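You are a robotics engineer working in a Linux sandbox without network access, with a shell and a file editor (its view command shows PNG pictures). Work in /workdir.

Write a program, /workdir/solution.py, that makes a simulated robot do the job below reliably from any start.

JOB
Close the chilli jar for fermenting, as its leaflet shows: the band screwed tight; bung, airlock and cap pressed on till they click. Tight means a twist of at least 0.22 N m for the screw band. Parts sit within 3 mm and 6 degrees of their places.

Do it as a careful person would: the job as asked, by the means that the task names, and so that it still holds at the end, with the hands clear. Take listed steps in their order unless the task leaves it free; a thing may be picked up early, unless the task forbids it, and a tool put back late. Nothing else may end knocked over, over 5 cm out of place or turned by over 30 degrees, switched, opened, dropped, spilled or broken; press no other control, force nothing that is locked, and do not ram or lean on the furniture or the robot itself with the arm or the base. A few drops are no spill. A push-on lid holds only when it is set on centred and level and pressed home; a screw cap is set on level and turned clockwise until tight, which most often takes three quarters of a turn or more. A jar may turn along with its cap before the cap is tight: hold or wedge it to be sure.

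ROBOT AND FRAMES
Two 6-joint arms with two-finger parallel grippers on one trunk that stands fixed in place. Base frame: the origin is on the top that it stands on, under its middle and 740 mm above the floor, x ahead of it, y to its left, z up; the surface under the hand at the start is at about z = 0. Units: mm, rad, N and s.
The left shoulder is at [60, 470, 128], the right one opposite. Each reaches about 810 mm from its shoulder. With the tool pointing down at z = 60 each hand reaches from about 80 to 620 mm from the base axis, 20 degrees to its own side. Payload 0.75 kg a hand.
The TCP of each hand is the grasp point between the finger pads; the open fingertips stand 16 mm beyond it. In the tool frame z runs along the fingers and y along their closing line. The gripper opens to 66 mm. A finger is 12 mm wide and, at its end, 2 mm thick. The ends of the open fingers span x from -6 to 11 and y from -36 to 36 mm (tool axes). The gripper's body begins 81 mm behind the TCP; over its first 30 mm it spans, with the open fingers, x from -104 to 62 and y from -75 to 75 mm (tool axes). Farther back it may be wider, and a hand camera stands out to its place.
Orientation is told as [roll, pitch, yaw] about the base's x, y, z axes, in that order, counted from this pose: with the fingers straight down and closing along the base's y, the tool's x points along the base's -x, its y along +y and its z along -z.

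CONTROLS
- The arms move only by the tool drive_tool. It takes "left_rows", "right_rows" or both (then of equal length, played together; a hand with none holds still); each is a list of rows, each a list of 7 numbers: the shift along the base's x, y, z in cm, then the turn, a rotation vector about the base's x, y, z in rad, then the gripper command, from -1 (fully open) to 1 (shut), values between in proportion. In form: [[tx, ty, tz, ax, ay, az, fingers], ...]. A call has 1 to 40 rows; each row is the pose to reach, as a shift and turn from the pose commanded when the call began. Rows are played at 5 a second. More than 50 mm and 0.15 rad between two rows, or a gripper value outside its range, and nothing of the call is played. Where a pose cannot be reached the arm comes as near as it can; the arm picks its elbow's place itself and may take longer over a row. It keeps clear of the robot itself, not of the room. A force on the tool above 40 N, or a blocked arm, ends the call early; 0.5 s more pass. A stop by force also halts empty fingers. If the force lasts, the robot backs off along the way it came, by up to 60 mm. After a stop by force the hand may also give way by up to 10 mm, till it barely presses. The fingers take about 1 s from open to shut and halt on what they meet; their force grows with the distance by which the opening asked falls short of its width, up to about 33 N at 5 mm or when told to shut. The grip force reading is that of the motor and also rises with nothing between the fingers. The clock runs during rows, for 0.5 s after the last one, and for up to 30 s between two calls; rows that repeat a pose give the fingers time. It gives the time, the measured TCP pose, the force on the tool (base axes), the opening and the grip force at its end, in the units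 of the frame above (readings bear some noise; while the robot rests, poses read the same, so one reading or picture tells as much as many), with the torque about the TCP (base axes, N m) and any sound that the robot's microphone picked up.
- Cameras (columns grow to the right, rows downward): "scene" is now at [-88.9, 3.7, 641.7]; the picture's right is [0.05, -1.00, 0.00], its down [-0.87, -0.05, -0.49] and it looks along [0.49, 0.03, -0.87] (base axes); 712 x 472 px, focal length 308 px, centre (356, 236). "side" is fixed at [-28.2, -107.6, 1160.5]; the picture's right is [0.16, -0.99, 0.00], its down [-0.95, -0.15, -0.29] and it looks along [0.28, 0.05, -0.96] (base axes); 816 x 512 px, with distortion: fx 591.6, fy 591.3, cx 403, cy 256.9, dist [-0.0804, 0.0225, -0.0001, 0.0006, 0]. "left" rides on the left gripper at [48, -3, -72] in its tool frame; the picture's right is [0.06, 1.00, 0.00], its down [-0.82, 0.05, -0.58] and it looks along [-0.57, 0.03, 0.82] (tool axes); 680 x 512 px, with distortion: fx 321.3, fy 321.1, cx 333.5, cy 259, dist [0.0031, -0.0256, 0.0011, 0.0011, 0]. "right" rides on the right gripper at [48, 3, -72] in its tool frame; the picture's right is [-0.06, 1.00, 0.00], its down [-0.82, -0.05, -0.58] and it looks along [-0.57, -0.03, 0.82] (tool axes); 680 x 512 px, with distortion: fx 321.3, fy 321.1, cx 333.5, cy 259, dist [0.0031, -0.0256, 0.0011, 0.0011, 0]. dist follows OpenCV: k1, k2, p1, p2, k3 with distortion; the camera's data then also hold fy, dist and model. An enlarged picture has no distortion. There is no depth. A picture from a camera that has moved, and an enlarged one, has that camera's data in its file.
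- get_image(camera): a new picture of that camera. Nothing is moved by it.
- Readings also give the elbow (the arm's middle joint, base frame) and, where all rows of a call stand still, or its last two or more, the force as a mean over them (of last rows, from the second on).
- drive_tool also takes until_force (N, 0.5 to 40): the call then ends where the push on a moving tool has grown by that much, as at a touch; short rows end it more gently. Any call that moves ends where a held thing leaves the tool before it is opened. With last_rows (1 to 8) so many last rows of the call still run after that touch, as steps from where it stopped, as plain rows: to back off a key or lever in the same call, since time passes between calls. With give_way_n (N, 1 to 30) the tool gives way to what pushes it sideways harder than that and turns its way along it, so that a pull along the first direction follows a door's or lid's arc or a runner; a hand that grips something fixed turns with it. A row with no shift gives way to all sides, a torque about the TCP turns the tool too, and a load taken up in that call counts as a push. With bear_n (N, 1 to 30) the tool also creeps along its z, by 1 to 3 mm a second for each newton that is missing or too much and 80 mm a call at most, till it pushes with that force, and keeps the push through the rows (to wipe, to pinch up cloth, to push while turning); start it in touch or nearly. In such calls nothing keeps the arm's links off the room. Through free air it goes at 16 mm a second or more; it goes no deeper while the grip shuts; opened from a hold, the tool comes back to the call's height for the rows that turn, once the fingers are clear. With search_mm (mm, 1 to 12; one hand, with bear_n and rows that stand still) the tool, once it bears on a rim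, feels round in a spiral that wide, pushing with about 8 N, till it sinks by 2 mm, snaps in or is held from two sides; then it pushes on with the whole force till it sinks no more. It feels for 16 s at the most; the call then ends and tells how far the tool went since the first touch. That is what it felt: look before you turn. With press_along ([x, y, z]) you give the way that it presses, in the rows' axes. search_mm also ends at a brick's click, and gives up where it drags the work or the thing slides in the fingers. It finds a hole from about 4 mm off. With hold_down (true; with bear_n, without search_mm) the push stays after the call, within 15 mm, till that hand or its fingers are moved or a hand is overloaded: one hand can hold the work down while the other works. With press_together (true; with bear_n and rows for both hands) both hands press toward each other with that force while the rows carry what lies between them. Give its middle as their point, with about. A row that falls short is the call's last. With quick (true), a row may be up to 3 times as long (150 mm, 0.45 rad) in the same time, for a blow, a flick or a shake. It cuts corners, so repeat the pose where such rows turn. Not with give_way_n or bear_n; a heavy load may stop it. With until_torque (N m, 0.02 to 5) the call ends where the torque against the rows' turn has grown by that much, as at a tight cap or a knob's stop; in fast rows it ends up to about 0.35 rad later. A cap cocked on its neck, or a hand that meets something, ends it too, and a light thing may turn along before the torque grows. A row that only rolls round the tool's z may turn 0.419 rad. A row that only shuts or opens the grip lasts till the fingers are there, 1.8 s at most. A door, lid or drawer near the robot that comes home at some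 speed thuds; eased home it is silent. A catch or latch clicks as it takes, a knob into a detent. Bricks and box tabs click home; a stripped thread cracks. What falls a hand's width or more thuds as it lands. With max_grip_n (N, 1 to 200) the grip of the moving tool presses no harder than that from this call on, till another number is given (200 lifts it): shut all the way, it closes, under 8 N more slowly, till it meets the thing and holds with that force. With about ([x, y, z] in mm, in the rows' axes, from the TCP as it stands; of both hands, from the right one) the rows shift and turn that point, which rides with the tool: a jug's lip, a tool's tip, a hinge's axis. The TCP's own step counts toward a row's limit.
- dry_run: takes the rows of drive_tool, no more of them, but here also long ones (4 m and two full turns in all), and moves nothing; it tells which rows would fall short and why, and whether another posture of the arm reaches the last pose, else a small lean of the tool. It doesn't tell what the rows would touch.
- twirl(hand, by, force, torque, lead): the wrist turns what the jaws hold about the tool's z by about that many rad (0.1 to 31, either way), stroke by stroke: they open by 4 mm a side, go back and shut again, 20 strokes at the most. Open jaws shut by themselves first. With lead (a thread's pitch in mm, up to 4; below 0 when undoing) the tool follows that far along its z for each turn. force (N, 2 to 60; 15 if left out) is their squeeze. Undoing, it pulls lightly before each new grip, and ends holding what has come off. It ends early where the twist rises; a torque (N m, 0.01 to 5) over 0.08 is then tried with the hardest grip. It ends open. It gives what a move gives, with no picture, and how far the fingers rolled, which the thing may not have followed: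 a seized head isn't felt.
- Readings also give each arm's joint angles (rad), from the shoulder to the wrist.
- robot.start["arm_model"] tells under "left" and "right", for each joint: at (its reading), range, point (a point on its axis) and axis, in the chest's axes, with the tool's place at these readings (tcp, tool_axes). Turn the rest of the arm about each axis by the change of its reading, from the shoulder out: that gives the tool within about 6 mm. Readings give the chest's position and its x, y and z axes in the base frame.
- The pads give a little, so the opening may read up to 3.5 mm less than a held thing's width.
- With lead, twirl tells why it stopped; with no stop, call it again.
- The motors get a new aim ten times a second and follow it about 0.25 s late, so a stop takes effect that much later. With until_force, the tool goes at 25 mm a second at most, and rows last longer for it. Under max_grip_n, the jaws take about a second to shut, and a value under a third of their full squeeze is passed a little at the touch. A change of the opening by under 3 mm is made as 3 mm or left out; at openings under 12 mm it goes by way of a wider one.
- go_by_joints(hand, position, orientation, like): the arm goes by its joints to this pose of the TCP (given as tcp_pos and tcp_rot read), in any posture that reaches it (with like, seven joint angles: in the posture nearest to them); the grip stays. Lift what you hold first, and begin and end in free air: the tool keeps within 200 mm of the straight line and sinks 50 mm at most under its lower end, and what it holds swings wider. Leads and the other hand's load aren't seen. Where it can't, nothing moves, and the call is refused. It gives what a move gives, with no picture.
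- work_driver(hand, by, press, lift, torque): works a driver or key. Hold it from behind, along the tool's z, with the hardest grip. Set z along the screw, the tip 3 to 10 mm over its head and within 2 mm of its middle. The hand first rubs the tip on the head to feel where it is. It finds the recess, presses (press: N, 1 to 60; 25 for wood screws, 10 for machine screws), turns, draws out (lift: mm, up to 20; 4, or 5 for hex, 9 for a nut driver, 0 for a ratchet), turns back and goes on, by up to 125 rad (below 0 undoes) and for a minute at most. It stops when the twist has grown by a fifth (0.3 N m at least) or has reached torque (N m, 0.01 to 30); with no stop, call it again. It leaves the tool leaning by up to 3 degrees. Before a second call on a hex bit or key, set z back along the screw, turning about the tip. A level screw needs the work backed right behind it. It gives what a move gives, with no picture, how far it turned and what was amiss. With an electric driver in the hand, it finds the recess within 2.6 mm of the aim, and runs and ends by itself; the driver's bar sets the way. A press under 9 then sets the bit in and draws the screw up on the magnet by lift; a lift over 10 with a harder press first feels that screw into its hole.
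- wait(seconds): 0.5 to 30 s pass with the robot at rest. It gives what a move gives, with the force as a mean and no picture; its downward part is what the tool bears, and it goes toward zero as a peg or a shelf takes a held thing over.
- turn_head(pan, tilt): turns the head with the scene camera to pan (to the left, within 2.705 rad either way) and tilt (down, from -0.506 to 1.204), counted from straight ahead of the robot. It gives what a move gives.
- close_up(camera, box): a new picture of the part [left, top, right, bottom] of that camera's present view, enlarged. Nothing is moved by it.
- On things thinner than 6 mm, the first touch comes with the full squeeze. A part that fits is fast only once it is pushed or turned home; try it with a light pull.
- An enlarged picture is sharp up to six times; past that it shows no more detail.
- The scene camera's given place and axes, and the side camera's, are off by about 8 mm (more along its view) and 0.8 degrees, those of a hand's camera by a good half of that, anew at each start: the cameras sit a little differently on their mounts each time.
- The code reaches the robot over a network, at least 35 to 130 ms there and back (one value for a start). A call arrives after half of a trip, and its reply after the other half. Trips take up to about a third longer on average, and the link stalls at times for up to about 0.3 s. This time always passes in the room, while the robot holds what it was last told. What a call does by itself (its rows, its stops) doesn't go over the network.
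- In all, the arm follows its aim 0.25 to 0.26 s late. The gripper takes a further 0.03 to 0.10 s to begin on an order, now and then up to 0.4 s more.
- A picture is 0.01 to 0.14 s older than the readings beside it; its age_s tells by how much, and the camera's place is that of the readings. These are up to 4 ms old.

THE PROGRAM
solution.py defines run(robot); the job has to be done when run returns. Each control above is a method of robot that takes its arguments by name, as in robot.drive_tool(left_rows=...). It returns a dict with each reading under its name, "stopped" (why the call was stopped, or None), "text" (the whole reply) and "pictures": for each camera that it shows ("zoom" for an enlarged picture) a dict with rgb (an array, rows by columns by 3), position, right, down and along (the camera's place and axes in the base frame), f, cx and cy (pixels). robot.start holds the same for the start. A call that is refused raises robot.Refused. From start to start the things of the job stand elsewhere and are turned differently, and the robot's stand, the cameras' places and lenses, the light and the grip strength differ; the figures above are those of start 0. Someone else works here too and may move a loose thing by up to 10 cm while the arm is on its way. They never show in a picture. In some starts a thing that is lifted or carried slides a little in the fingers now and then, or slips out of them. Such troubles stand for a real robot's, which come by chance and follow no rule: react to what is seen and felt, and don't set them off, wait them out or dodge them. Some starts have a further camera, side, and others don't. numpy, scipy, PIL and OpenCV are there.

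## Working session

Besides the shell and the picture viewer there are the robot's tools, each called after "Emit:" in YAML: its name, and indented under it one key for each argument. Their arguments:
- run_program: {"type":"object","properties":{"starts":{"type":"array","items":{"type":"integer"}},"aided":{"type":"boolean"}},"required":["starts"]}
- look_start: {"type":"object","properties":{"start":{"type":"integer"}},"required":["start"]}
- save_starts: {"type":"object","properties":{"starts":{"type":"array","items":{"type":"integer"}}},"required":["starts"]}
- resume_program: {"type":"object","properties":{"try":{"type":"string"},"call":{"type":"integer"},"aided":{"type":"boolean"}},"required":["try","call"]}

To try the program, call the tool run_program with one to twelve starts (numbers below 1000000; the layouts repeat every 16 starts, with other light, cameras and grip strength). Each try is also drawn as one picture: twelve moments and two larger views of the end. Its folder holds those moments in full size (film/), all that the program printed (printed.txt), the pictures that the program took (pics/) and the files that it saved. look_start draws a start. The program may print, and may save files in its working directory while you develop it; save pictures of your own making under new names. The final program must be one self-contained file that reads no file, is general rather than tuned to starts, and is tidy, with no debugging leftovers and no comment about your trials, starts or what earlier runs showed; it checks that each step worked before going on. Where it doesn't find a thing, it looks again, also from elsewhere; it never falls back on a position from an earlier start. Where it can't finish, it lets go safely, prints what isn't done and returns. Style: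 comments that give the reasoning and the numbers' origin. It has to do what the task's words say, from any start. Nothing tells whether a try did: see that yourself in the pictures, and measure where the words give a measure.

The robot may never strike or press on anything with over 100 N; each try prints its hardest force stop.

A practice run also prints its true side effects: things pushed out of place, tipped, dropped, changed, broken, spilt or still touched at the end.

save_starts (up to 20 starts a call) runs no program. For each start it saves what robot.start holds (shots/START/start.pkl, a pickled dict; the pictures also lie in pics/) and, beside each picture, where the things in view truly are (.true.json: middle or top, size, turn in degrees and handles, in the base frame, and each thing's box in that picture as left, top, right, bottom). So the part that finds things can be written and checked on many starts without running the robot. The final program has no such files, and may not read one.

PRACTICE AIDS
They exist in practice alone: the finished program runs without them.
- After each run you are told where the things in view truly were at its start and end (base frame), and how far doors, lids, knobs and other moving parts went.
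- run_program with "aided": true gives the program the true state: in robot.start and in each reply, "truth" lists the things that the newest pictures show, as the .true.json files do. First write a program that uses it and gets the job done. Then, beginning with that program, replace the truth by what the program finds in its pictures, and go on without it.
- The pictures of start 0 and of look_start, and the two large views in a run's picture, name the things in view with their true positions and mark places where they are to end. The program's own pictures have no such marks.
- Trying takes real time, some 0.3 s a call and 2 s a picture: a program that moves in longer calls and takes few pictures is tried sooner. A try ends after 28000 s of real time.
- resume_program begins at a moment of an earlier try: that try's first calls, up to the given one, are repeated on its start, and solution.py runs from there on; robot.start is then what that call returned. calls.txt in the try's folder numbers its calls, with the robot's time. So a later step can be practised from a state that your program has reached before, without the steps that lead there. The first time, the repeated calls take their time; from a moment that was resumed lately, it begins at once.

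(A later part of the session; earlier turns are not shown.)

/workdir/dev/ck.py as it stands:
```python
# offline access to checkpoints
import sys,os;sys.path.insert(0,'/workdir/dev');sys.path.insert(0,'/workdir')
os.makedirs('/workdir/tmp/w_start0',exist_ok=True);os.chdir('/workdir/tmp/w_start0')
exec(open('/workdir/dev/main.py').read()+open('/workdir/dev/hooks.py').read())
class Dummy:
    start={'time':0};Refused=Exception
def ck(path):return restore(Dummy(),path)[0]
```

```bash
cd /workdir; cat src/g_bench.py
```

```text
# ---------------------------------------------------------------- what stands where

# In the leaflet's order. The numbers follow from the sections above.
#   seat, rim:     the height of its place above the jar's foot, and the height that it has to clear on the way in
#   loose:         how far above that place it comes to rest before it is pressed or screwed home
#   slack:         how far off the jar's axis it may sit: the task's 3 mm, less a margin where nothing centres it;
#                  the float is kept within 3 mm by the airlock's wall
#   width, grip:   what the fingers span, and the height on the part that their tips reach down to
#   squeeze, lean: the grip's force, and how far in degrees the tool may lean to the part's axis at the jar
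#   waist:         height and diameter at which it is taken when it lies on its side or upside down
#   tips:          the opening that sets both fingertips on its top face, if it has to be pressed or tightened
# The rubber parts squash: the bung is held lightly, and the seal by its wall, so that both stay round.
Part = namedtuple('Part', 'seat rim loose slack width grip squeeze lean waist tips')
PARTS = {
    'weight': Part(80, 106.5, 0, 2.2, 14, 14.5, 20, 0, (5, 37), None),
    'seal': Part(104, 106.5, 0, 2.5, 3.4, 1.5, 10, 0, None, None),
    'insert': Part(104, 108, 0, 3, 26, 10, 20, 20, (6.5, 52), None),
    'band': Part(95, 112, 5, 3, 60, 6, 33, 0, (10, 60), 50),
    'bung': Part(113, 121, 2.5, 3, 23, 10.5, 3, 50, (13, 23), 15),
    'airlock': Part(115, 131, 2, 3, 32, 42, 33, 90, (42, 32), 27),
    'float': Part(138, 181, 0, 6, 20, 30, 12, 50, (22, 20), None),
    'cap': Part(172.5, 181, 2.5, 3, 39, 3.5, 20, 50, (6.5, 39), 24),
}
RAILS = 16  # the height of the rails on which the seal is laid out
SPINS = pose(spin(Z, np.radians(np.arange(0, 360, 15))))


class Thing:
    def __init__(self, name):
        self.name, self.shape, self.part = name, SHAPES[name], PARTS.get(name)
        self.pose, self.mark, self.sure = None, None, False
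        self.level = 0.0  # the height of what it rests on
        self.perched = False  # it lies on the jar, but not in its seat
        self.proud = None  # once it is in its seat: how much higher than home
        self.carried = False
        self.fast, self.home = False, False  # it has clicked or is tight; it has been seen in its seat since
        self.former, self.mistaken = None, []  # its last known spot; spots where it turned out not to be
        # Slopes of its axis at rest, the usual one first. The airlock cannot stand on its stem, nor the weight on its knob.
        self.slopes = {'jar': [0], 'seal': [0], 'airlock': [np.pi / 2, np.pi], 'insert': [0, np.pi],
                       'weight': [0, 2.3]}.get(name, [0, np.pi, np.pi / 2])

    @property
    def astray(self):
        return self.part and (self.perched or self.pose is None and self.carried)

    @property
    def middle(self):
        return apply(self.pose, self.shape.middle[None])[0]

    @property
    def top(self):
        return self.pose[2, 3] + self.shape.depth(angle(self.pose[:3, 2], -Z))

    def corners(self, T=None, margin=0.0):
        ring = (self.shape.radius + margin) * SPINS[::3, :3, 0]
        return apply(self.pose if T is None else T, np.vstack([ring - Z * margin, ring + Z * (self.shape.height + margin)]))

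    def posts(self):
        if self.name == 'jar':
            return [(*self.pose[:2, 3], 38, 86), (*self.pose[:2, 3], 28, 107)]
        shape = self.shape
        if abs(self.pose[2, 2]) > 0.9:
            return [(*self.middle[:2], shape.radius, self.top)]
        n = int(shape.height / shape.radius) + 1
        spots = apply(self.pose, np.outer((np.arange(n) + 0.5) / n * shape.height, Z))
        return [(x, y, np.hypot(shape.radius, shape.height / n / 2), self.top) for x, y, _ in spots]

    def at_rest(self, axis):
        """The direction nearest to this one that its axis can have at rest."""
        slope = min(self.slopes, key=lambda slope: abs(slope - angle(axis, Z)))
        return unit(axis * [1, 1, 0]) * np.sin(slope) + Z * np.cos(slope)


class Bench:
    """What stands where on the table, as far as the pictures have shown."""

    def __init__(self, survey, arms):
        self.survey, self.arms = survey, arms
        self.things = {name: Thing(name) for name in SHAPES}
        self.jar = self.things['jar']
        self.restack()
        self.aids = []  # posts for the wooden holder and the seal's rest
        self.bare = None  # on the grid: how much like the empty mat it looks
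        self.spots = []  # where things have surely stood
        self.open = norm(GRID, axis=-1) > 60  # all but the feet of the mast and the arms
        for arm in arms:
            self.open &= norm(GRID[..., :2] - arm.chain.shoulder[:2], axis=-1) > 110

    def standing(self, *but):
        held = [arm.held for arm in self.arms]
        return [thing for thing in self.things.values() if thing.pose is not None and thing not in (*held, *but)]

    def fitted(self):
        return [thing for thing in self.things.values() if thing.proud is not None]

    def room(self, *but):
        """The parts and the holder are set out to be got at, so there is a hand's room around them."""
        # The seal's rest is lower than its rails, so that fingers can get at the seal.
        posts = [(x, y, radius, top - 4 * (top == RAILS)) for x, y, radius, top in self.aids]
        posts += [post for thing in self.standing(*but) for post in thing.posts()]
        (_, right), (far, left) = self.extent()
        # A part that is lost or askew may be standing on the jar.
        tops = [thing.part.rim + thing.shape.height for thing in self.things.values() if thing.astray]
        return Room(posts, far + 40, (right - 100, left + 250), max([self.jar.shape.top, *tops]) + 20)

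    def extent(self):
        """The corners of the box in which the job's things have been seen; at first, all of the grid."""
        spots = self.spots if len(self.spots) > 4 else GRID[[0, -1], [0, -1], :2]
        return np.min(spots, 0), np.max(spots, 0)

    def free_spots(self, thing):
        """The roomiest spot of bare mat for the part in each patch between the arms, and in one before each arm."""
        reach = thing.shape.span / 2
        # Beside the jar there has to be room for the hand's body, too.
        gap = np.min([norm(GRID - [x, y, 0], axis=-1) - radius - 20 * (top > 80) for x, y, radius, top in self.room(thing).posts], 0)
        gap = np.minimum(gap - reach, 40) - 100 * (1 - cv2.blur(self.bare, (int(2 * reach / CELL) + 10,) * 2))
        for near in [*itertools.product((110, 180, 250, 320), (-70, 0, 70)), (240, 200), (240, -200)]:
            off = np.abs(GRID[..., :2] - near).max(-1)
            best = np.unravel_index(np.where(off < 35, gap - off / 5, -np.inf).argmax(), gap.shape)
            if gap[best] > 8:
                yield GRID[best], gap[best]

    def find_holder(self, views):
        """A wooden holder, 120 x 50 x 26 mm, stands between the arms, in the way of low fingers."""
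        def seen(colour, height):
            return np.max([from_above(view, view.tint(colour), height) for view in views], 0)

        self.bare, wood, best = seen('mat', 0), seen('wood', 18), (0.25, None, None)
        around = np.moveaxis(np.mgrid[-45:46, -45:46], 0, -1) * CELL
        for R in SPINS[:12, :2, :2]:
            beyond = (np.abs(around @ R) - [60, 27]).max(-1)
            inside, hem = beyond < 0, (beyond > 6) & (beyond < 24)
            score = cv2.filter2D(wood, -1, inside / inside.sum() - 1.5 * hem / hem.sum(), borderType=cv2.BORDER_REPLICATE)
            index = np.unravel_index((score * self.open * (np.abs(GRID[..., 1]) < 270)).argmax(), score.shape)
            if score[index] > best[0]:
                best = (score[index], GRID[index][:2], R[:, 0])
        _, middle, along = best
        self.aids = [post for post in self.aids if post[3] == RAILS]
        for thing in self.standing():
            self.bare[norm((GRID - thing.middle)[..., :2], axis=-1) < thing.shape.span / 2 + 10] = 1  # once it is gone
            if thing.level == RAILS and thing.name == 'seal':
                self.aids = [(*thing.middle[:2], 46, RAILS)]
        if middle is not None:
            self.aids += [(*(middle + step * along), 31, 26) for step in (-44, -15, 15, 44)]
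            self.spots += [middle + [85, 0], middle - [0, 100]]

    # ---- keeping the record

    def set_down(self, thing, T, level, doubt=300):
        """Note a thing's new place; one that stands upright on the table serves as a landmark."""
        thing.pose, thing.level, thing.mark, thing.former = T, level, None, T[:3, 3] * [1, 1, 0]
        thing.perched, thing.proud = level > 50, None
        if T[2, 2] > 0.99 and not thing.perched:
            thing.mark = self.survey.new_mark(thing.former + Z * level, doubt)
        self.restack()

    def seat(self, thing, proud):
        """Note a part in its seat. The jar slides easily, so after each touch it counts as a new landmark."""
        thing.proud, thing.perched = proud, False
        self.set_down(self.jar, self.jar.pose, 0, doubt=2)

    def forget(self, thing):
        thing.pose, thing.mark, thing.proud, thing.perched = None, None, None, False
        self.restack()

    def doubt(self, thing):
        thing.mistaken.append(thing.middle)
        self.forget(thing)

    def restack(self):
        self.jar.shape = Stack([(thing.shape, thing.part.seat + thing.proud) for thing in self.fitted()])
        for thing in self.fitted():
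            thing.pose = None if self.jar.pose is None else shifted(self.jar.pose, Z * (thing.part.seat + thing.proud))

    def adjust(self, view):
        self.survey.adjust()
        for thing in self.things.values():
            if thing.mark is not None:
                thing.pose = pose(origin=self.survey.marks[thing.mark])
        self.restack()
        self.furnish(view)

    def furnish(self, view):
        view.pose = self.survey.camera(view.camera, view.stance)
        view.solids = [(thing.shape, thing.pose) for thing in self.standing()]
        view.solids += [(arm.held.shape, arm.tool @ arm.hold) for arm in self.arms if arm.held]
        if self.jar.pose is not None:
            view.solids.append((FILLING, self.jar.pose))
        return view

    # ---- measuring what is known

    def track(self, view, thing, slack=3.0):
        """Measure a thing near the place where it is expected."""
        scatter = self.survey.scatter(view, thing.middle, thing.mark)
        T = slide(view, thing.shape, thing.pose, min(3 * scatter + slack, 45))[1]
        found = fit(view, thing.shape, T, [scatter + 3] * 3 + [0.05 if abs(T[2, 2]) > 0.9 else 0.1] * 2)
        # The clear airlock has faint edges on the mat, but their directions still tell.
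        if found.share > 0.2 and (found.support > 0.25 or likeness(view, thing.shape, found.pose) > 0.2):
            return found

    def sight(self, view):
        """Measure every landmark in the view, the largest first, as each narrows the search for the next."""
        self.furnish(view)
        seen = {}
        marks = [thing for thing in self.standing() if thing.mark is not None
                 and view.shows(thing.corners(), thing.shape).mean() > 0.5]
        for thing in sorted(marks, key=lambda thing: -thing.shape.span * view.scale(thing.middle)):
            found = thing.shape.span * view.scale(thing.middle) > 25 and self.track(view, thing)
            if found:
                seen[thing] = inv(view.pose) @ found.pose, found
                self.survey.add(view, thing.mark, found, thing.shape.radius)
                self.adjust(view)
        return {thing: found._replace(pose=view.pose @ local) for thing, (local, found) in seen.items()}

    def settled(self, thing, found):
        """A fitted pose, drawn toward the known level and slope of the thing at rest."""
        T = found.pose
        if thing.perched:
            return T
        axis = T[:3, 2]
        want = thing.at_rest(axis)
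        height = thing.level + thing.shape.depth(angle(want, Z))
        rows, pulls = [np.r_[T[2, :3], 0, 0] / 0.6], [(height - T[2, 3]) / 0.6]
        for about in (X, Y) if abs(want[2]) > 0.9 else [unit(np.cross(Z, axis))]:
            rows.append(np.r_[0, 0, 0, about @ T[:3, :2]] / 0.006)
            pulls.append(about @ swing(axis, want) / 0.006)
        rows = np.array(rows)
        step = np.linalg.solve(found.sureness + rows.T @ rows, rows.T @ pulls)
        return T @ pose(rot(np.r_[step[3:], 0]), step[:3])

    def turned_over(self, view, thing, T):
        """The pose end for end, if that explains more of the picture's edges than T does."""
        other = T @ pose(DOWNWARD, Z * thing.shape.height)
        if np.allclose(thing.at_rest(other[:3, 2]), other[:3, 2], atol=0.2):
            other = fit(view, thing.shape, slide(view, thing.shape, other, 8)[1], [3] * 3 + [0.05] * 2).pose
            # An edge in the right place agrees by 0.7 or so, one in the wrong place by 0.
            if other is not None and np.subtract(*[(agreement(view, thing.shape, P)[1] - 0.25).sum() for P in (other, T)]) > 10:
                return other

    # ---- finding what is not

    def grounded(self, view, thing, T):
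        """Slide a fitted pose along the line of sight till something bears it; return that pose and level."""
        axis, middle = thing.at_rest(T[:3, 2]), apply(T, thing.shape.middle[None])[0]
        lift = thing.shape.depth(angle(axis, Z)) + axis[2] * thing.shape.height / 2
        posts = np.array([(0, 0, 9999, 0), *((x, y, radius - 9, top) for x, y, radius, top in self.aids),
                          *(post for other in self.standing(thing) for post in other.posts())])
        for level in sorted(set(posts[posts[:, 3] < 50, 3]), key=lambda level: abs(level + lift - middle[2])):
            spot = view.on_level(view.project(middle), level + lift) - Z * lift
            under = norm(posts[:, :2] - spot[:2], axis=1) < posts[:, 2] + 0.3 * thing.shape.radius
            if posts[under, 3].max() == level:
                return thing.shape.resting(axis, spot), level
        return None, None

    def recognise_all(self, views):
        """The large things first, as small ones may lie on them; of the white ones, which look alike, the plain finds."""
        things = sorted(self.things.values(), key=lambda thing: -thing.shape.radius)
        for thing in things:
            self.recognise(views, thing, plainly=thing.shape.colour == 'white')
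        for thing in things:
            if thing.shape.colour == 'white' and thing.pose is None:
                self.recognise(views, thing)

    def on_jar(self, view, thing, jar, least):
        """Note a part that shows on the jar with this likeness at least, in its seat or perched askew.

        One that was set there is sought in its seat, one that was lost in any pose.
        """
        part, shape, foot = thing.part, thing.shape, jar[:3, 3]
        guesses = [(pose(origin=foot + Z * (part.seat + (thing.proud or 0))), 6)]
        if thing.pose is None:
            guesses += [(shape.resting(axis, foot + Z * part.rim), 30) for axis in directions([0.4, *thing.slopes], 8)]
        for T, reach in guesses:
            found = fit(view, shape, slide(view, shape, T, reach)[1], [3, 3, 4, 0.1, 0.1])
            # Over the red filling a colour may not stand out; the jar's own edges give a support of 0.4 at most.
            if found.share and (likeness(view, shape, found.pose) > least or found.support > 0.5):
                off = apply(inv(jar) @ found.pose, shape.middle[None])[0] - shape.middle - Z * part.seat
                log('CHECK', thing.name, off, np.degrees(angle(found.pose[:3, 2], Z)), thing.proud, likeness(view, shape, found.pose))
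                # What has yet to be pressed or screwed home stands up to 8 mm proud.
                if norm(off[:2]) > part.slack or angle(found.pose[:3, 2], Z) > 0.12 or off[2] > 5 + 7 * bool(part.tips):
                    self.set_down(thing, found.pose, found.pose[2, 3])
                elif thing.proud is None:
                    self.seat(thing, max(off[2], 0) * bool(part.tips))
                return True
        return False

    def recognise(self, views, thing, reach=np.inf, plainly=False):
        """Look for the thing within this reach of its last known spot, and note it if it is there."""
        area = self.open if thing.former is None else self.open & (norm(GRID - thing.former, axis=-1) < reach)
        alike = [other for other in self.standing(*self.fitted()) if other.shape.colour == thing.shape.colour]
        finds = []
        # True finds have a likeness of 0.4 (the glass jar) to 0.9. What is unusual ranks lower:
        # an odd way of lying, lying on another thing, or far out from the others.
        for slopes, handicap in [(thing.slopes[:1], 0), (thing.slopes[1:], 0.12)][:2 - plainly]:
            for view in views if slopes and not any(find[0] > 0.5 for find in finds) else []:
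                for score, found in search(self.furnish(view), thing.shape, area, slopes):
                    T, level = self.grounded(view, thing, found.pose)
                    if T is None or score < (0.55 if plainly else 0.33):
                        continue
                    middle = apply(T, thing.shape.middle[None])[0]
                    if all(norm((middle - other.middle)[:2]) > other.shape.radius + 5 for other in alike):
                        score -= handicap + 0.2 * (level > 0) + 0.3 * sum(norm(middle - spot) < 30 for spot in thing.mistaken)
                        finds.append((score - norm(middle[:2] - np.clip(middle[:2], *self.extent())) / 500, view, found, T, level))
        if not finds:
            return False
        score, view, found, T, level = max(finds, key=lambda find: find[0])
        if thing.name == 'seal' and level == 0 and view.tint_at('wood', thing.corners(T, -10)).mean() > 0.3:
            self.aids.append((*view.on_level(view.project(T[:3, 3]), RAILS)[:2], 46, RAILS))
            T, level = self.grounded(view, thing, found.pose)
        self.set_down(thing, T, level)
        thing.sure = score > 0.7 or thing is self.jar or view.camera != 'scene'
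        if thing.sure:
            self.spots.append(thing.middle[:2])
        if thing.mark is not None:
            self.survey.add(view, thing.mark, found, thing.shape.radius)
            self.adjust(view)
        return True
```

```bash
cd /workdir && cat src/h_hands.py; sed -n 1,159p src/b_shapes.py
```

```text
# ---------------------------------------------------------------- looking, picking and putting down

class Hands:
    """Both arms at the bench. One works at a time; the other waits above its own side."""

    def __init__(self, robot):
        self.robot, start = robot, robot.start
        sides = ('left', 'right')
        chains = {side: Chain(start['arm_model'][side], np.array(start['chest position'])) for side in sides}
        mounts = {side: inv(tool_reading(start, side)) @ camera_pose(start['pictures'][side]) for side in sides}
        self.survey = Survey(chains, mounts)
        self.arms = [Arm(robot, side, self.survey) for side in sides]
        self.bench = Bench(self.survey, self.arms)
        robot.turn_head(pan=0.15, tilt=1.1)  # the table between the arms fills the picture
        self.head = robot.get_image(camera='scene')['pictures']['scene']

    # ---- getting about

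    def travel(self, arm, T):
        """Go by way of the air above the jar; before coming down near it, see that it is still in its place."""
        jar = self.bench.jar
        *over, goal = self.bench.room().route(arm, self.survey.joints(arm.side, T))
        if jar.pose is not None and norm((T - jar.pose)[:2, 3]) < 280 and arm.chain.tool(over[-1])[2, 3] > T[2, 3] + 25:
            arm.travel(over)
            over, view = [], self.head_view(jar.corners(margin=60))
            if view.shows(jar.corners(), jar.shape).mean() > 0.7:
                self.measure(view, jar)
        arm.travel([*over, goal])

    def park(self, arm):
        T = pose(DOWNWARD, arm.chain.shoulder + [240, 0, 190])
        if norm(arm.tool[:3, 3] - T[:3, 3]) > 60:
            self.travel(arm, T)

    def use(self, arm):
        for other in self.arms:
            if other is not arm:
                self.park(other)

    def calibrate(self, arm):
        """Look at the parts from differently turned and leaned poses, then at the hand's own fingers."""
        self.use(arm)
        arm.open_to(66)
        spots = np.array([thing.middle for thing in self.bench.standing() if thing.mark is not None])
        near = spots[np.argsort(norm(spots - arm.chain.shoulder, axis=1))[:5]]
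        aim = (near.mean(0) + spots[0]) / 2 * [1, 1, 0]  # the first is the jar, where precision counts most
        out = unit((aim - arm.chain.shoulder) * [1, 1, 0])
        for yaw, lean in ((-1.5, 0.15), (0, -0.3), (0, 0.15), (1.5, 0.15)):
            R = rot(Z * (np.arctan2(out[1], out[0]) + yaw)) @ rot(Y * lean) @ DOWNWARD
            sightline = R @ unit([-0.35, 0, 1])
            poses = np.array([pose(R, aim + sightline * height / sightline[2] - R @ HAND_CAMERA - out * nearer)
                              for nearer in (0, 30, -30, 60, -60, 90, -90, 130, -130, 180, 240) for height in (250, 290, 330)])
            q = self.survey.joints(arm.side, poses)
            good = (arm.chain.spare(q) > 0.05) & (self.bench.room().clearance(arm, q, 66) > 40)
            if good.any():
                self.travel(arm, poses[good.argmax()])
                self.bench.sight(arm.look())
        arm.open_to(30)
        fingers = Fingers(arm.width)
        view = arm.look(apply(arm.tool, fingers.edges(None)[0] * [1.2, 1.2, 1] + Z * 4))
        view.blocked[:] = 0
        found = fit(view, fingers, slide(view, fingers, arm.tool, 5)[1], [2.5] * 3 + [0.02] * 3)
        if found.support > 0.4:
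            self.survey.add_fingers(view, found)
            self.bench.adjust(view)
        return True

    def lookout(self, arm, spot, distances=(220, 280, 350, 450)):
        """Cost and tool pose for a look at this spot from above, well clear of everything."""
        options = [(distance / 100 + 2 * abs(lean - 0.3), R, distance) for distance in distances for lean in (0.3, 0.55, 0, -0.3)
                   for R in SPINS[::2, :3, :3] @ rot(Y * lean) @ DOWNWARD]
        poses = np.array([pose(R, spot - R @ (HAND_CAMERA + unit([-0.6, 0, 0.8]) * distance)) for _, R, distance in options])
        q = self.survey.joints(arm.side, poses)
        room, eyes = self.bench.room(), apply(poses, HAND_CAMERA[None])
        sightlines = spot + (eyes - spot) * np.linspace(0.25, 1, 12)[:, None]
        good = (arm.chain.spare(q) > 0.05) & (room.clearance(arm, q, 66) > 35) & (poses[:, 2, 3] > room.overhead)
        cost = np.array([option[0] for option in options]) + 0.3 * np.abs(q - arm.q).sum(1)
        cost += 3 * (room.gap(sightlines, np.full(12, 10.0)) < 0)
        return np.where(good, cost, np.inf).min(), poses[np.where(good, cost, np.inf).argmin()]

    def look_down(self, spot):
        """Bring the handiest free arm's camera over this spot."""
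        cost, T, arm = min(((*self.lookout(arm, spot), arm) for arm in self.arms if not arm.held), key=lambda each: each[0])
        if cost < np.inf:
            self.use(arm)
            arm.open_to(66)
            self.travel(arm, T)
            return arm

    # ---- finding

    def head_view(self, points):
        """An enlarged picture of these points from the head, with the arms marked as blocked."""
        box = frame_box(self.head, View(self.head, 'scene', None).project(points))
        picture = self.robot.close_up(camera='scene', box=box)['pictures']['zoom']
        view = self.bench.furnish(View(picture, 'scene', camera_pose(picture)))
        for arm in self.arms:
            for centre, radius in zip(*arm_balls(arm, arm.q, arm.width, arm.load)):
                pixel = np.clip(view.project(centre), -9999, 9999).astype(int).tolist()
                cv2.circle(view.blocked, pixel, int(min((radius + 8) * view.scale(centre), 999)), 1, -1)
        return view

    def head_views(self, spots):
        """Pictures of 310 x 370 mm of the table around each spot, with the arms out of the way."""
        for arm in self.arms:
            self.park(arm)
        return [self.head_view(np.array(list(itertools.product((x - 155, x + 155), (y - 185, y + 185), [20]))))
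                for x, y in spots]

    def find(self, thing):
        """Search ever more widely for a thing whose place is not known, and look at it from near by."""
        def in_views(views, reach=np.inf):
            return self.bench.recognise(views, thing, reach) and self.inspect(thing)

        def from_hand(spot):
            arm = self.look_down(np.r_[spot, 0])
            return arm and in_views([arm.look()])

        last = [] if thing.former is None else [thing.former[:2]]
        if not (last and in_views(self.head_views(last), 150) or in_views(self.head_views(TILES))
                or thing.carried and self.find_on_jar(thing) or any(map(from_hand, last + TILES))):
            raise Trouble('the %s is nowhere to be seen' % thing.name)

    def find_on_jar(self, thing):
        """A part that has left the fingers may have come down on the jar."""
        jar = self.bench.jar
        arm = self.look_down(jar.pose[:3, 3] + Z * thing.part.rim)
        view = arm and arm.look(jar.corners(margin=35))
        return arm and self.bench.on_jar(view, thing, self.measure(view, jar), 0.4)

    def inspect(self, thing):
        """Make sure from near by that a doubtful find is the part, and of how it lies."""
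        arm = not thing.sure and self.look_down(thing.middle)
        if arm:
            spot, view = thing.middle, arm.look(thing.corners(margin=35))
            self.bench.sight(view)
            self.bench.forget(thing)
            if not self.bench.recognise([view], thing, 70):
                thing.mistaken.append(spot)
        return thing.pose is not None

    def measure(self, view, thing, slack=3.0):
        """The thing's pose in this view; if it is not where it was, it is noted as moved."""
        bench = self.bench
        found = bench.sight(view).get(thing) or bench.track(view, thing, slack)
        if not found or likeness(view, thing.shape, found.pose) < 0.12:
            bench.forget(thing)
            raise Trouble('the %s is not where it was' % thing.name)
        return bench.settled(thing, found)

    # ---- choosing hand and grasp

    def cheapest(self, arm, stations, width, room, handicap=0):
        """Cost and first pose of the best of several alternatives; stations are the tool poses that each passes."""
        q = self.survey.joints(arm.side, np.array(stations))
        spare = arm.chain.spare(q).min(0)
        cost = np.full(len(spare), np.inf)
        good = spare > 0.02
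        if good.any():
            gap = room.clearance(arm, q[:, good], width).min(0)
            cost[good] = np.where(gap > 2, 30 / np.maximum(gap, 1), np.inf) + 0.3 / (spare[good] + 0.1)
            cost[good] += 0.25 * np.abs(q[0, good, 5]) + 0.5 * np.abs(q[0, good, 3])
            # What has gone wrong once is tried another way.
            cost += handicap + 2 * sum(norm(q[0] - mishap, axis=1) < 0.5 for mishap in arm.mishaps)
        return cost.min(), stations[0][cost.argmin()]

    def grasps(self, thing, T):
        """The ways to take the thing at the pose T: for each arm and each lean of the tool to its axis, the best."""
        bench, part = self.bench, thing.part
        room = bench.room(thing, *([bench.jar, *bench.fitted()] if thing.perched else []))
        slope = np.degrees(angle(T[:3, 2], Z))
        level = T[2, 3] - thing.shape.depth(np.radians(slope))
        # The fingers close along a level line, or 15 degrees off it if the hand is in a tight spot.
        slant = np.abs((T @ SPINS)[:, 2, 1])
        starts, handicap = (T @ SPINS)[slant < 0.3], 15 * slant[slant < 0.3]
        for arm, lean in itertools.product(self.arms, range(-180, 180, 10)):
            R = rot(Y * np.radians(lean)) @ DOWNWARD
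            if slope < 30 and abs(lean) <= part.lean:
                width, tip = part.width, Z * (part.grip + 0.06 * abs(lean))
                tip = tip + Y * (thing.shape.radius - width / 2) * (thing.name == 'seal')
            elif part.waist and abs(abs(lean) - slope) < 55:
                width, tip = part.waist[1], Z * part.waist[0] + R[:, 2] * min(thing.shape.height / 5, 6)
                # The fingertip is 10 mm wide; leaning, its corner has to stay off the table.
                low = apply(T, tip[None])[0, 2] - level - 5 * np.sin(np.radians(abs(abs(lean) - slope)))
                tip = tip - R[:, 2] * max(1.5 - low, 0)
            else:
                continue
            # The band will turn with the wrist, so its axis is the tool's own.
            hold = inv(pose(R, tip - R @ (TIP * (Z if thing.name == 'band' else 1))))
            tools = starts @ inv(hold)
            stations = [tools, tools @ pose(origin=-Z * 70), shifted(tools, Z * 35)]
            cost, tool = self.cheapest(arm, stations, opening(width), room, handicap)
            if cost < np.inf:
                yield Grasp(cost + 0.06 * min(abs(lean), 45) + 0.01 * abs(lean), arm, hold, width, tool)

    def placing(self, grasp, goals, rise, room):
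        """Cost and tool pose for setting a part, held so, at the best of these goals."""
        tools = goals @ inv(grasp.hold)
        return self.cheapest(grasp.arm, [tools, shifted(tools, Z * rise)], min(grasp.width + 8, Arm.WIDEST), room)

    # ---- picking

    def approach(self, thing, grasp):
        """Come near in two steps, measuring the thing anew at each; return the tool pose that takes it."""
        arm, tool = grasp.arm, grasp.tool
        self.use(arm)
        arm.open_to(66)
        self.travel(arm, tool @ pose(origin=-Z * 70))
        for back in (30, 17):
            view = arm.look(thing.corners(margin=8) if back < 30 else None)
            T, planned = self.measure(view, thing, back / 2), tool @ grasp.hold
            other = self.bench.turned_over(view, thing, T) if back < 30 and not thing.perched else None
            if other is not None:
                self.bench.set_down(thing, *self.bench.grounded(view, thing, other))
                raise Trouble('the %s lies the other way round' % thing.name)
            if abs(T[2, 2]) < 0.87:
                tool = turned(tool, swing(unit(planned[:3, 2] * [1, 1, 0]), unit(T[:3, 2] * [1, 1, 0])), planned[:3, 3])
            tool = shifted(tool, T[:3, 3] - planned[:3, 3])
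            if back < 30:
                arm.open_to(opening(grasp.width))
            arm.go(tool @ pose(origin=-Z * back), back / 20)
        return tool

    def pick(self, thing, grasp):
        arm = grasp.arm
        tool = self.approach(thing, grasp)
        arm.go(tool @ pose(origin=-Z * 6), 1.5)
        arm.go(shifted(tool, Z * 1.5), 0.8)
        arm.lower(tool)
        arm.squeeze(thing.part.squeeze)
        if not 0.5 * grasp.width < arm.width < grasp.width + 4:
            raise Trouble('the fingers have not closed on the %s' % thing.name)
        arm.held, arm.hold, arm.span, arm.fumbles = thing, grasp.hold, grasp.width, 0
        thing.mark, thing.carried, thing.perched = None, True, False
        arm.go(shifted(arm.tool, Z * 35), 5)

    def see_hold(self, arm, view):
        """Measure how the part really sits between the fingers; it may have slid, or swung about their line."""
        def best_fit(guesses, reach):
            T = max((slide(view, shape, guess, reach) for guess in guesses), key=lambda each: each[0])[1]
            return fit(view, shape, T, [2] * 3 + [0.08] * 2)

        shape, held = arm.held.shape, arm.tool @ arm.hold
        self.bench.furnish(view)
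        pivot = apply(arm.tool, TIP[None] - Z * 3)[0]
        # A slide along the line of sight changes only its size in the picture, so several depths are tried.
        found = best_fit([shifted(held, unit(pivot - view.eye) * depth) for depth in range(-9, 10, 3)], 8)
        if found.support < 0.4:
            swung = max((best_fit([turned(held, arm.tool[:3, 1] * turn, pivot)], 15)
                         for turn in (0, -0.25, 0.25, -0.5, 0.5, -0.8, 0.8)), key=lambda other: other.support)
            # Against a busy background any pose finds edges, so it has to be clearly the better one.
            found = swung if swung.support > found.support + 0.15 else found
        if found.support > 0.25:
            arm.hold = inv(arm.tool) @ found.pose
            self.bench.furnish(view)
            if angle(found.pose[:3, 2], held[:3, 2]) > 0.2:
                raise Trouble('the %s has swung in the fingers' % arm.held.name)
        return found.support > 0.25

    def aligned(self, arm, tool, origin, axis=Z):
        """The tool pose near this one that puts the held part's origin and axis here."""
        T = tool @ arm.hold
        return shifted(turned(tool, swing(T[:3, 2], axis), T[:3, 3]), origin - T[:3, 3])

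    def let_go(self, arm):
        """Open by 4 mm a side, or to 14 mm (below 12 the gripper goes by way of a wider opening), and draw back."""
        arm.relax()
        arm.held = None
        arm.open_to(max(arm.span + 8, 14))
        arm.go(arm.tool @ pose(origin=-Z * 40), 5)

    def put_down(self, arm, tool, rest):
        """Set the held part on the table, in the pose rest."""
        thing = arm.held
        self.travel(arm, shifted(tool, Z * 35))
        self.see_hold(arm, arm.look(thing.corners(arm.tool @ arm.hold, 8)))
        tool = self.aligned(arm, tool, rest[:3, 3], rest[:3, 2])
        arm.go(shifted(tool, Z * 7), 1.5)
        arm.lower(tool)
        self.bench.set_down(thing, rest, 0, doubt=3)
        self.let_go(arm)

    def recover(self):
        """After a mishap: note what has been lost, and get the fingers clear of what they were at."""
        for arm in self.arms:
            if arm.held and arm.empty:
                arm.held.former = (arm.tool @ arm.hold)[:3, 3] * [1, 1, 0]
                self.bench.forget(arm.held)
                arm.held = None
            arm.fumbles += 1
            arm.mishaps.append(arm.q)
            arm.relax()
            if not arm.held and arm.grip == 1:
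                arm.open_to(max(arm.width + 8, 14))
            if arm.tool[2, 3] < self.bench.room().overhead + 40:
                arm.glide(shifted(arm.tool, Z * 40) if arm.held else arm.tool @ pose(origin=-Z * 40))


HAND_CAMERA = np.array([48.0, 0, -72])  # in the tool frame
TILES = list(itertools.product((150, 380), (115, 400, -170)))  # middles of overlapping pictures of the table


def opening(width):
    return min(width + 18, Arm.WIDEST)


# ---------------------------------------------------------------- the shapes

class Lathe:
    """A solid of revolution about its z, from its section: (radius, height) corners, outer wall rising."""

    def __init__(self, colour, section, clear=False):
        self.colour, self.section, self.clear, self.members = colour, np.array(section, float), clear, [self]
        self.radius, self.height = self.section.max(0)
        self.middle = Z * self.height / 2
        self.span = np.hypot(2 * self.radius, self.height)
        # The section at 0.1 mm a cell, pared by one cell so that an edge does not hide itself.
        solid = np.zeros((int(self.height * 10) + 22, int(self.radius * 10) + 12), np.uint8)
        cv2.fillPoly(solid, [np.round((self.section + [0, 1]) * 10).astype(np.int32)], 1)
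        self.solid = cv2.erode(solid, np.ones((3, 3), np.uint8))
        self.gap = self.span / 45
        rings = [(r, z, a) for r, z in self.section if r > 0
                 for a in np.linspace(0, 2 * np.pi, max(8, int(2 * np.pi * r / self.gap)), endpoint=False)]
        r, z, a = np.array(rings).T
        self.rings = np.stack([r * np.cos(a), r * np.sin(a), z], 1), np.stack([-np.sin(a), np.cos(a), 0 * a], 1)
        # Points spread through the solid: from any side they show in the part's own colour.
        z, r = np.nonzero(cv2.erode(solid, np.ones((19, 19), np.uint8), borderValue=1))
        rng = np.random.default_rng(0)
        some, a = rng.choice(len(r), 150, p=(r + 1) / (r + 1).sum()), rng.uniform(0, 2 * np.pi, 150)
        self.inside = np.stack([r[some] * np.cos(a), r[some] * np.sin(a), z[some] - 10], 1) / 10

    def depth(self, slope):
        """How far the solid reaches below its origin while its axis is this far from upright."""
        return max(0, *self.section @ [np.sin(slope), -np.cos(slope)])

    def resting(self, axis, spot):
        """The pose with this axis in which it touches the spot's level, with its middle above the spot."""
        origin = (spot - axis * self.height / 2) * [1, 1, 0] + Z * (spot[2] + self.depth(angle(axis, Z)))
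        return laid(axis, origin)

    def hides(self, points, eye):
        """Which of these points lie behind the solid, as seen from the eye (all in its own frame)."""
        hidden = np.zeros(len(points), bool)
        if self.clear:
            return hidden
        way = unit(eye - points)
        nearest = ((self.middle - points) * way).sum(1)
        near = norm(points + np.maximum(nearest, 0)[:, None] * way - self.middle, axis=1) < self.span / 2
        steps = np.r_[np.arange(0.3, 3, 0.3), np.arange(3, self.span, 0.8)]
        steps = np.maximum(nearest[near] - self.span / 2, 0)[:, None] + steps
        path = points[near, None] + steps[..., None] * way[near, None]
        r = np.clip(np.hypot(path[..., 0], path[..., 1]) * 10 + 0.5, 0, self.solid.shape[1] - 1).astype(int)
        z = np.clip(path[..., 2] * 10 + 10.5, 0, self.solid.shape[0] - 1).astype(int)
        hidden[near] = self.solid[z, r].any(1)
        return hidden

    def patches(self, eye):
        """Colours by which it is known, each with points that show in that colour."""
        return [(self.colour, self.inside)]

    def edges(self, eye):
        """Points and tangents on the rings at the section's corners and on the walls' silhouettes."""
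        points, tangents = [self.rings[0]], [self.rings[1]]
        for (r, z), (dr, dz) in zip(self.section, np.roll(self.section, -1, 0) - self.section):
            if r > 0 and (abs(dz) if self.clear else dz) > 1.5:
                grazing = (r + dr * (eye[2] - z) / dz) / (np.hypot(eye[0], eye[1]) + 1e-9)
                for side in (-1, 1) if abs(grazing) < 1 else ():
                    a = np.arctan2(eye[1], eye[0]) + side * np.arccos(grazing)
                    out = np.array([np.cos(a), np.sin(a), 0])
                    n = max(1, int(np.hypot(dr, dz) / self.gap))
                    points.append(r * out + z * Z + np.outer((np.arange(n) + 0.5) / n, dr * out + dz * Z))
                    tangents.append(np.tile(unit(dr * out + dz * Z), (n, 1)))
        points, tangents = np.vstack(points), np.vstack(tangents)
        seen = ~self.hides(points, eye)
        return points[seen], tangents[seen]


TIP = np.array([2.6, 0, 16])  # the middle between the fingertips, in the tool frame


def finger_section(width, back):
    """Corners of the +y finger, back mm behind its tip: inner -x, inner +x, outer +x, outer -x.

    The fingers are wedges; their slopes are measured in the hand cameras' pictures.
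    """
    flare = min(back, 66)
    inner, outer = width / 2 - 0.1 + 0.098 * flare, width / 2 + 0.5 + 0.31 * flare
    return np.array([[-2.6 - 0.36 * flare, inner, 16 - back], [7.8 + 0.31 * flare, inner, 16 - back],
                     [7.8 + 0.24 * flare, outer, 16 - back], [-2.6 - 0.3 * flare, outer, 16 - back]])


class Fingers:
    """The edges of both fingers that the hand's own camera sees, in the tool frame."""

    middle, members = TIP, []

    def __init__(self, width):
        self.width = width

    def edges(self, eye):
        tip, root = finger_section(self.width, 0), finger_section(self.width, 36)
        points, tangents = [], []
        for a, b, n in ((tip[0], root[0], 60), (tip[1], root[1], 40), (tip[2], root[2], 50), (tip[0], tip[1], 24)):
            for mirror in ([1, 1, 1], [1, -1, 1]):
                points.append((a + np.outer((np.arange(n) + 0.5) / n, b - a)) * mirror)
                tangents.append(np.tile(unit(b - a) * mirror, (n, 1)))
        return np.vstack(points), np.vstack(tangents)

    def cover(self, view, tool):
        """Mark the fingers, and 1 mm around them, as blocked in the view."""
        rim = [[-1, -0.5, 1], [1, -0.5, 1], [1, 1.5, 1], [-1, 1.5, 1]]
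        corners = np.vstack([finger_section(self.width, back) + rim for back in (0, 66)])
        for mirror in ([1, 1, 1], [1, -1, 1]):
            pixels = np.clip(view.project(apply(tool, corners * mirror)), -2e4, 2e4)
            cv2.fillConvexPoly(view.blocked, cv2.convexHull(pixels.astype(np.int32)), 1)


# The parts' sections, measured in enlarged pictures from several sides. Each stands as it is fitted.
SHAPES = {
    'jar': Lathe('red', [(0, 3), (38, 3), (38, 80), (35.3, 85.4), (26, 91), (26, 104), (22.4, 104), (22.4, 105.7),
                         (21.6, 106.5), (20, 106.5), (20, 91), (0, 91), (0, 80), (33.2, 80), (34.7, 78.5), (34.7, 6),
                         (0, 6)], clear=True),
    'weight': Lathe('white', [(0, 0), (16.5, 0), (18.5, 2), (18.5, 8), (16.5, 10), (7, 10), (7, 20.5), (5.5, 22), (0, 22)]),
    'seal': Lathe('orange', [(23.2, 0), (25.6, 0), (26.1, 0.5), (26.1, 3.5), (25.6, 4), (23.2, 4), (22.7, 3.5), (22.7, 0.5)]),
    'insert': Lathe('white', [(8, 0), (18.5, 0), (19.5, 1), (19.5, 5), (26, 5), (26, 8), (13, 8), (13, 16.2), (12.2, 17),
                              (8.8, 17), (8, 16.2)]),
    'band': Lathe('yellow', [(27.6, 0), (29.7, 0), (29.7, 18.7), (28.5, 20), (19.85, 20), (19.85, 17), (27.6, 17)]),
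    'bung': Lathe('black', [(4.8, 0), (6.7, 0), (7.7, 1), (7.7, 8), (11.5, 8), (11.5, 17), (10.5, 18), (6, 18), (4.8, 16.8)]),
    'airlock': Lathe('white', [(0, 0), (3, 0), (4.5, 1.5), (4.5, 16), (15, 16), (16, 17), (16, 65.6), (15.6, 66), (13, 66),
                               (13, 20), (0, 20)]),
    'float': Lathe('blue', [(8, 0), (10, 0), (10, 35), (9, 36), (0, 36), (0, 33), (8, 33)]),
    'cap': Lathe('red', [(16.3, 0), (19.5, 0), (19.5, 11.8), (18.3, 13), (0, 13), (0, 10), (16.3, 10)]),
}
FILLING = Lathe('red', [(0, 6), (34, 6), (34, 78), (0, 78)])  # the part of the jar that cannot be seen through


class Stack(Lathe):
    """The jar with the parts that are on it, as (shape, height) layers. They hide it, so all are fitted as one."""

    def __init__(self, layers):
        super().__init__(FILLING.colour, SHAPES['jar'].section, clear=True)
        self.layers = [(SHAPES['jar'], 0), *layers]
        self.members = [FILLING, *(shape for shape, _ in self.layers)]
        self.top = max(height + shape.height for shape, height in self.layers)

    def uncovered(self, points, eye, owner):
        """Which of these points of one layer no other layer hides."""
        return ~np.any([shape.hides(points - Z * height, eye - Z * height)
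                        for shape, height in [(FILLING, 0), *self.layers] if shape is not owner], 0)

    def patches(self, eye):
        """From the side the filling shows; from above the band hides it."""
        layers = [(FILLING, 0), *(layer for layer in self.layers if layer[0] is SHAPES['band'])]
        return [(shape.colour, (shape.inside + Z * height)[self.uncovered(shape.inside + Z * height, eye, shape)])
                for shape, height in layers]

    def edges(self, eye):
        seen = []
        for shape, height in self.layers:
            points, tangents = shape.edges(eye - Z * height)
            shown = self.uncovered(points + Z * height, eye, shape)
            seen.append((points[shown] + Z * height, tangents[shown]))
        return tuple(map(np.vstack, zip(*seen)))
```

```bash
cd /workdir && ls runs/036_start67 | grep -v ck_; cat runs/036_start67/printed.txt | head -40; cat tmp/t3.py; cat dev/lg.sh
```

```text
calls.txt
film
film.png
log.txt
pics
plays.pkl
printed.txt
solution.py
v
Not done: band, bung, airlock, float, cap (forty steps did not bring it home).
{'forty steps did not bring it home': 1}
exec(open('/workdir/dev/ck.py').read())
import glob
def plays(run):
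    f=open(f'/workdir/runs/{run}/plays.pkl','rb');o=[]
    while True:
        try:o.append(pickle.load(f))
        except EOFError:return o
for run in ('036_start67','036_start65','036_start64'):
    P=plays(run);job=ck(run+'/'+os.path.basename(sorted(glob.glob(f'/workdir/runs/{run}/ck_2*'))[-1]))
    L=open(f'/workdir/runs/{run}/log.txt').read().split('\n')
    ns={int(re.match(r'\s+#(\d+)',L[i-1]).group(1)):(l.split()[2],re.search(r'T \[(.*?)\]',L[i-1]).group(1)) for i,l in enumerate(L) if l.startswith('twist')}
    print(run)
    for d in [d for d in P if d['n'] in ns][:21:1 if '67' in run else 2]:
        G=job.survey.tool(d['side'],d['path'][-1]);A=job.survey.tool(d['side'],d['q1']);e=rotvec(A[:3,:3]@G[:3,:3].T)
        T=np.array(eval(ns[d['n']][1]))
        print(d['n'],ns[d['n']][0],'x',G[:2,0].round(1),'rock mrad',(e@G[:3,:3]*1000).round(),'T tool',(T@G[:3,:3]).round(2)[:2],'off',((A-G)[:3,3]@G[:3,:3]).round(1),'dq',((d['q1']-d['path'][-1])*1000).round())
#!/bin/bash
# usage: lg.sh RUN_startS  (summary lines of the log, with call numbers)
f=$(ls -d /workdir/runs/$1*|head -1)/log.txt
awk '/^  #/{n=$1} /^  v/{n=$1} !/^  v|^  #|CHECKPOINT/{print n,$0}' $f | sed -E 's/([0-9]\.[0-9]{2})[0-9]+/\1/g; s/ +/ /g; s/ cpu [0-9]+//' | cut -c1-150
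```

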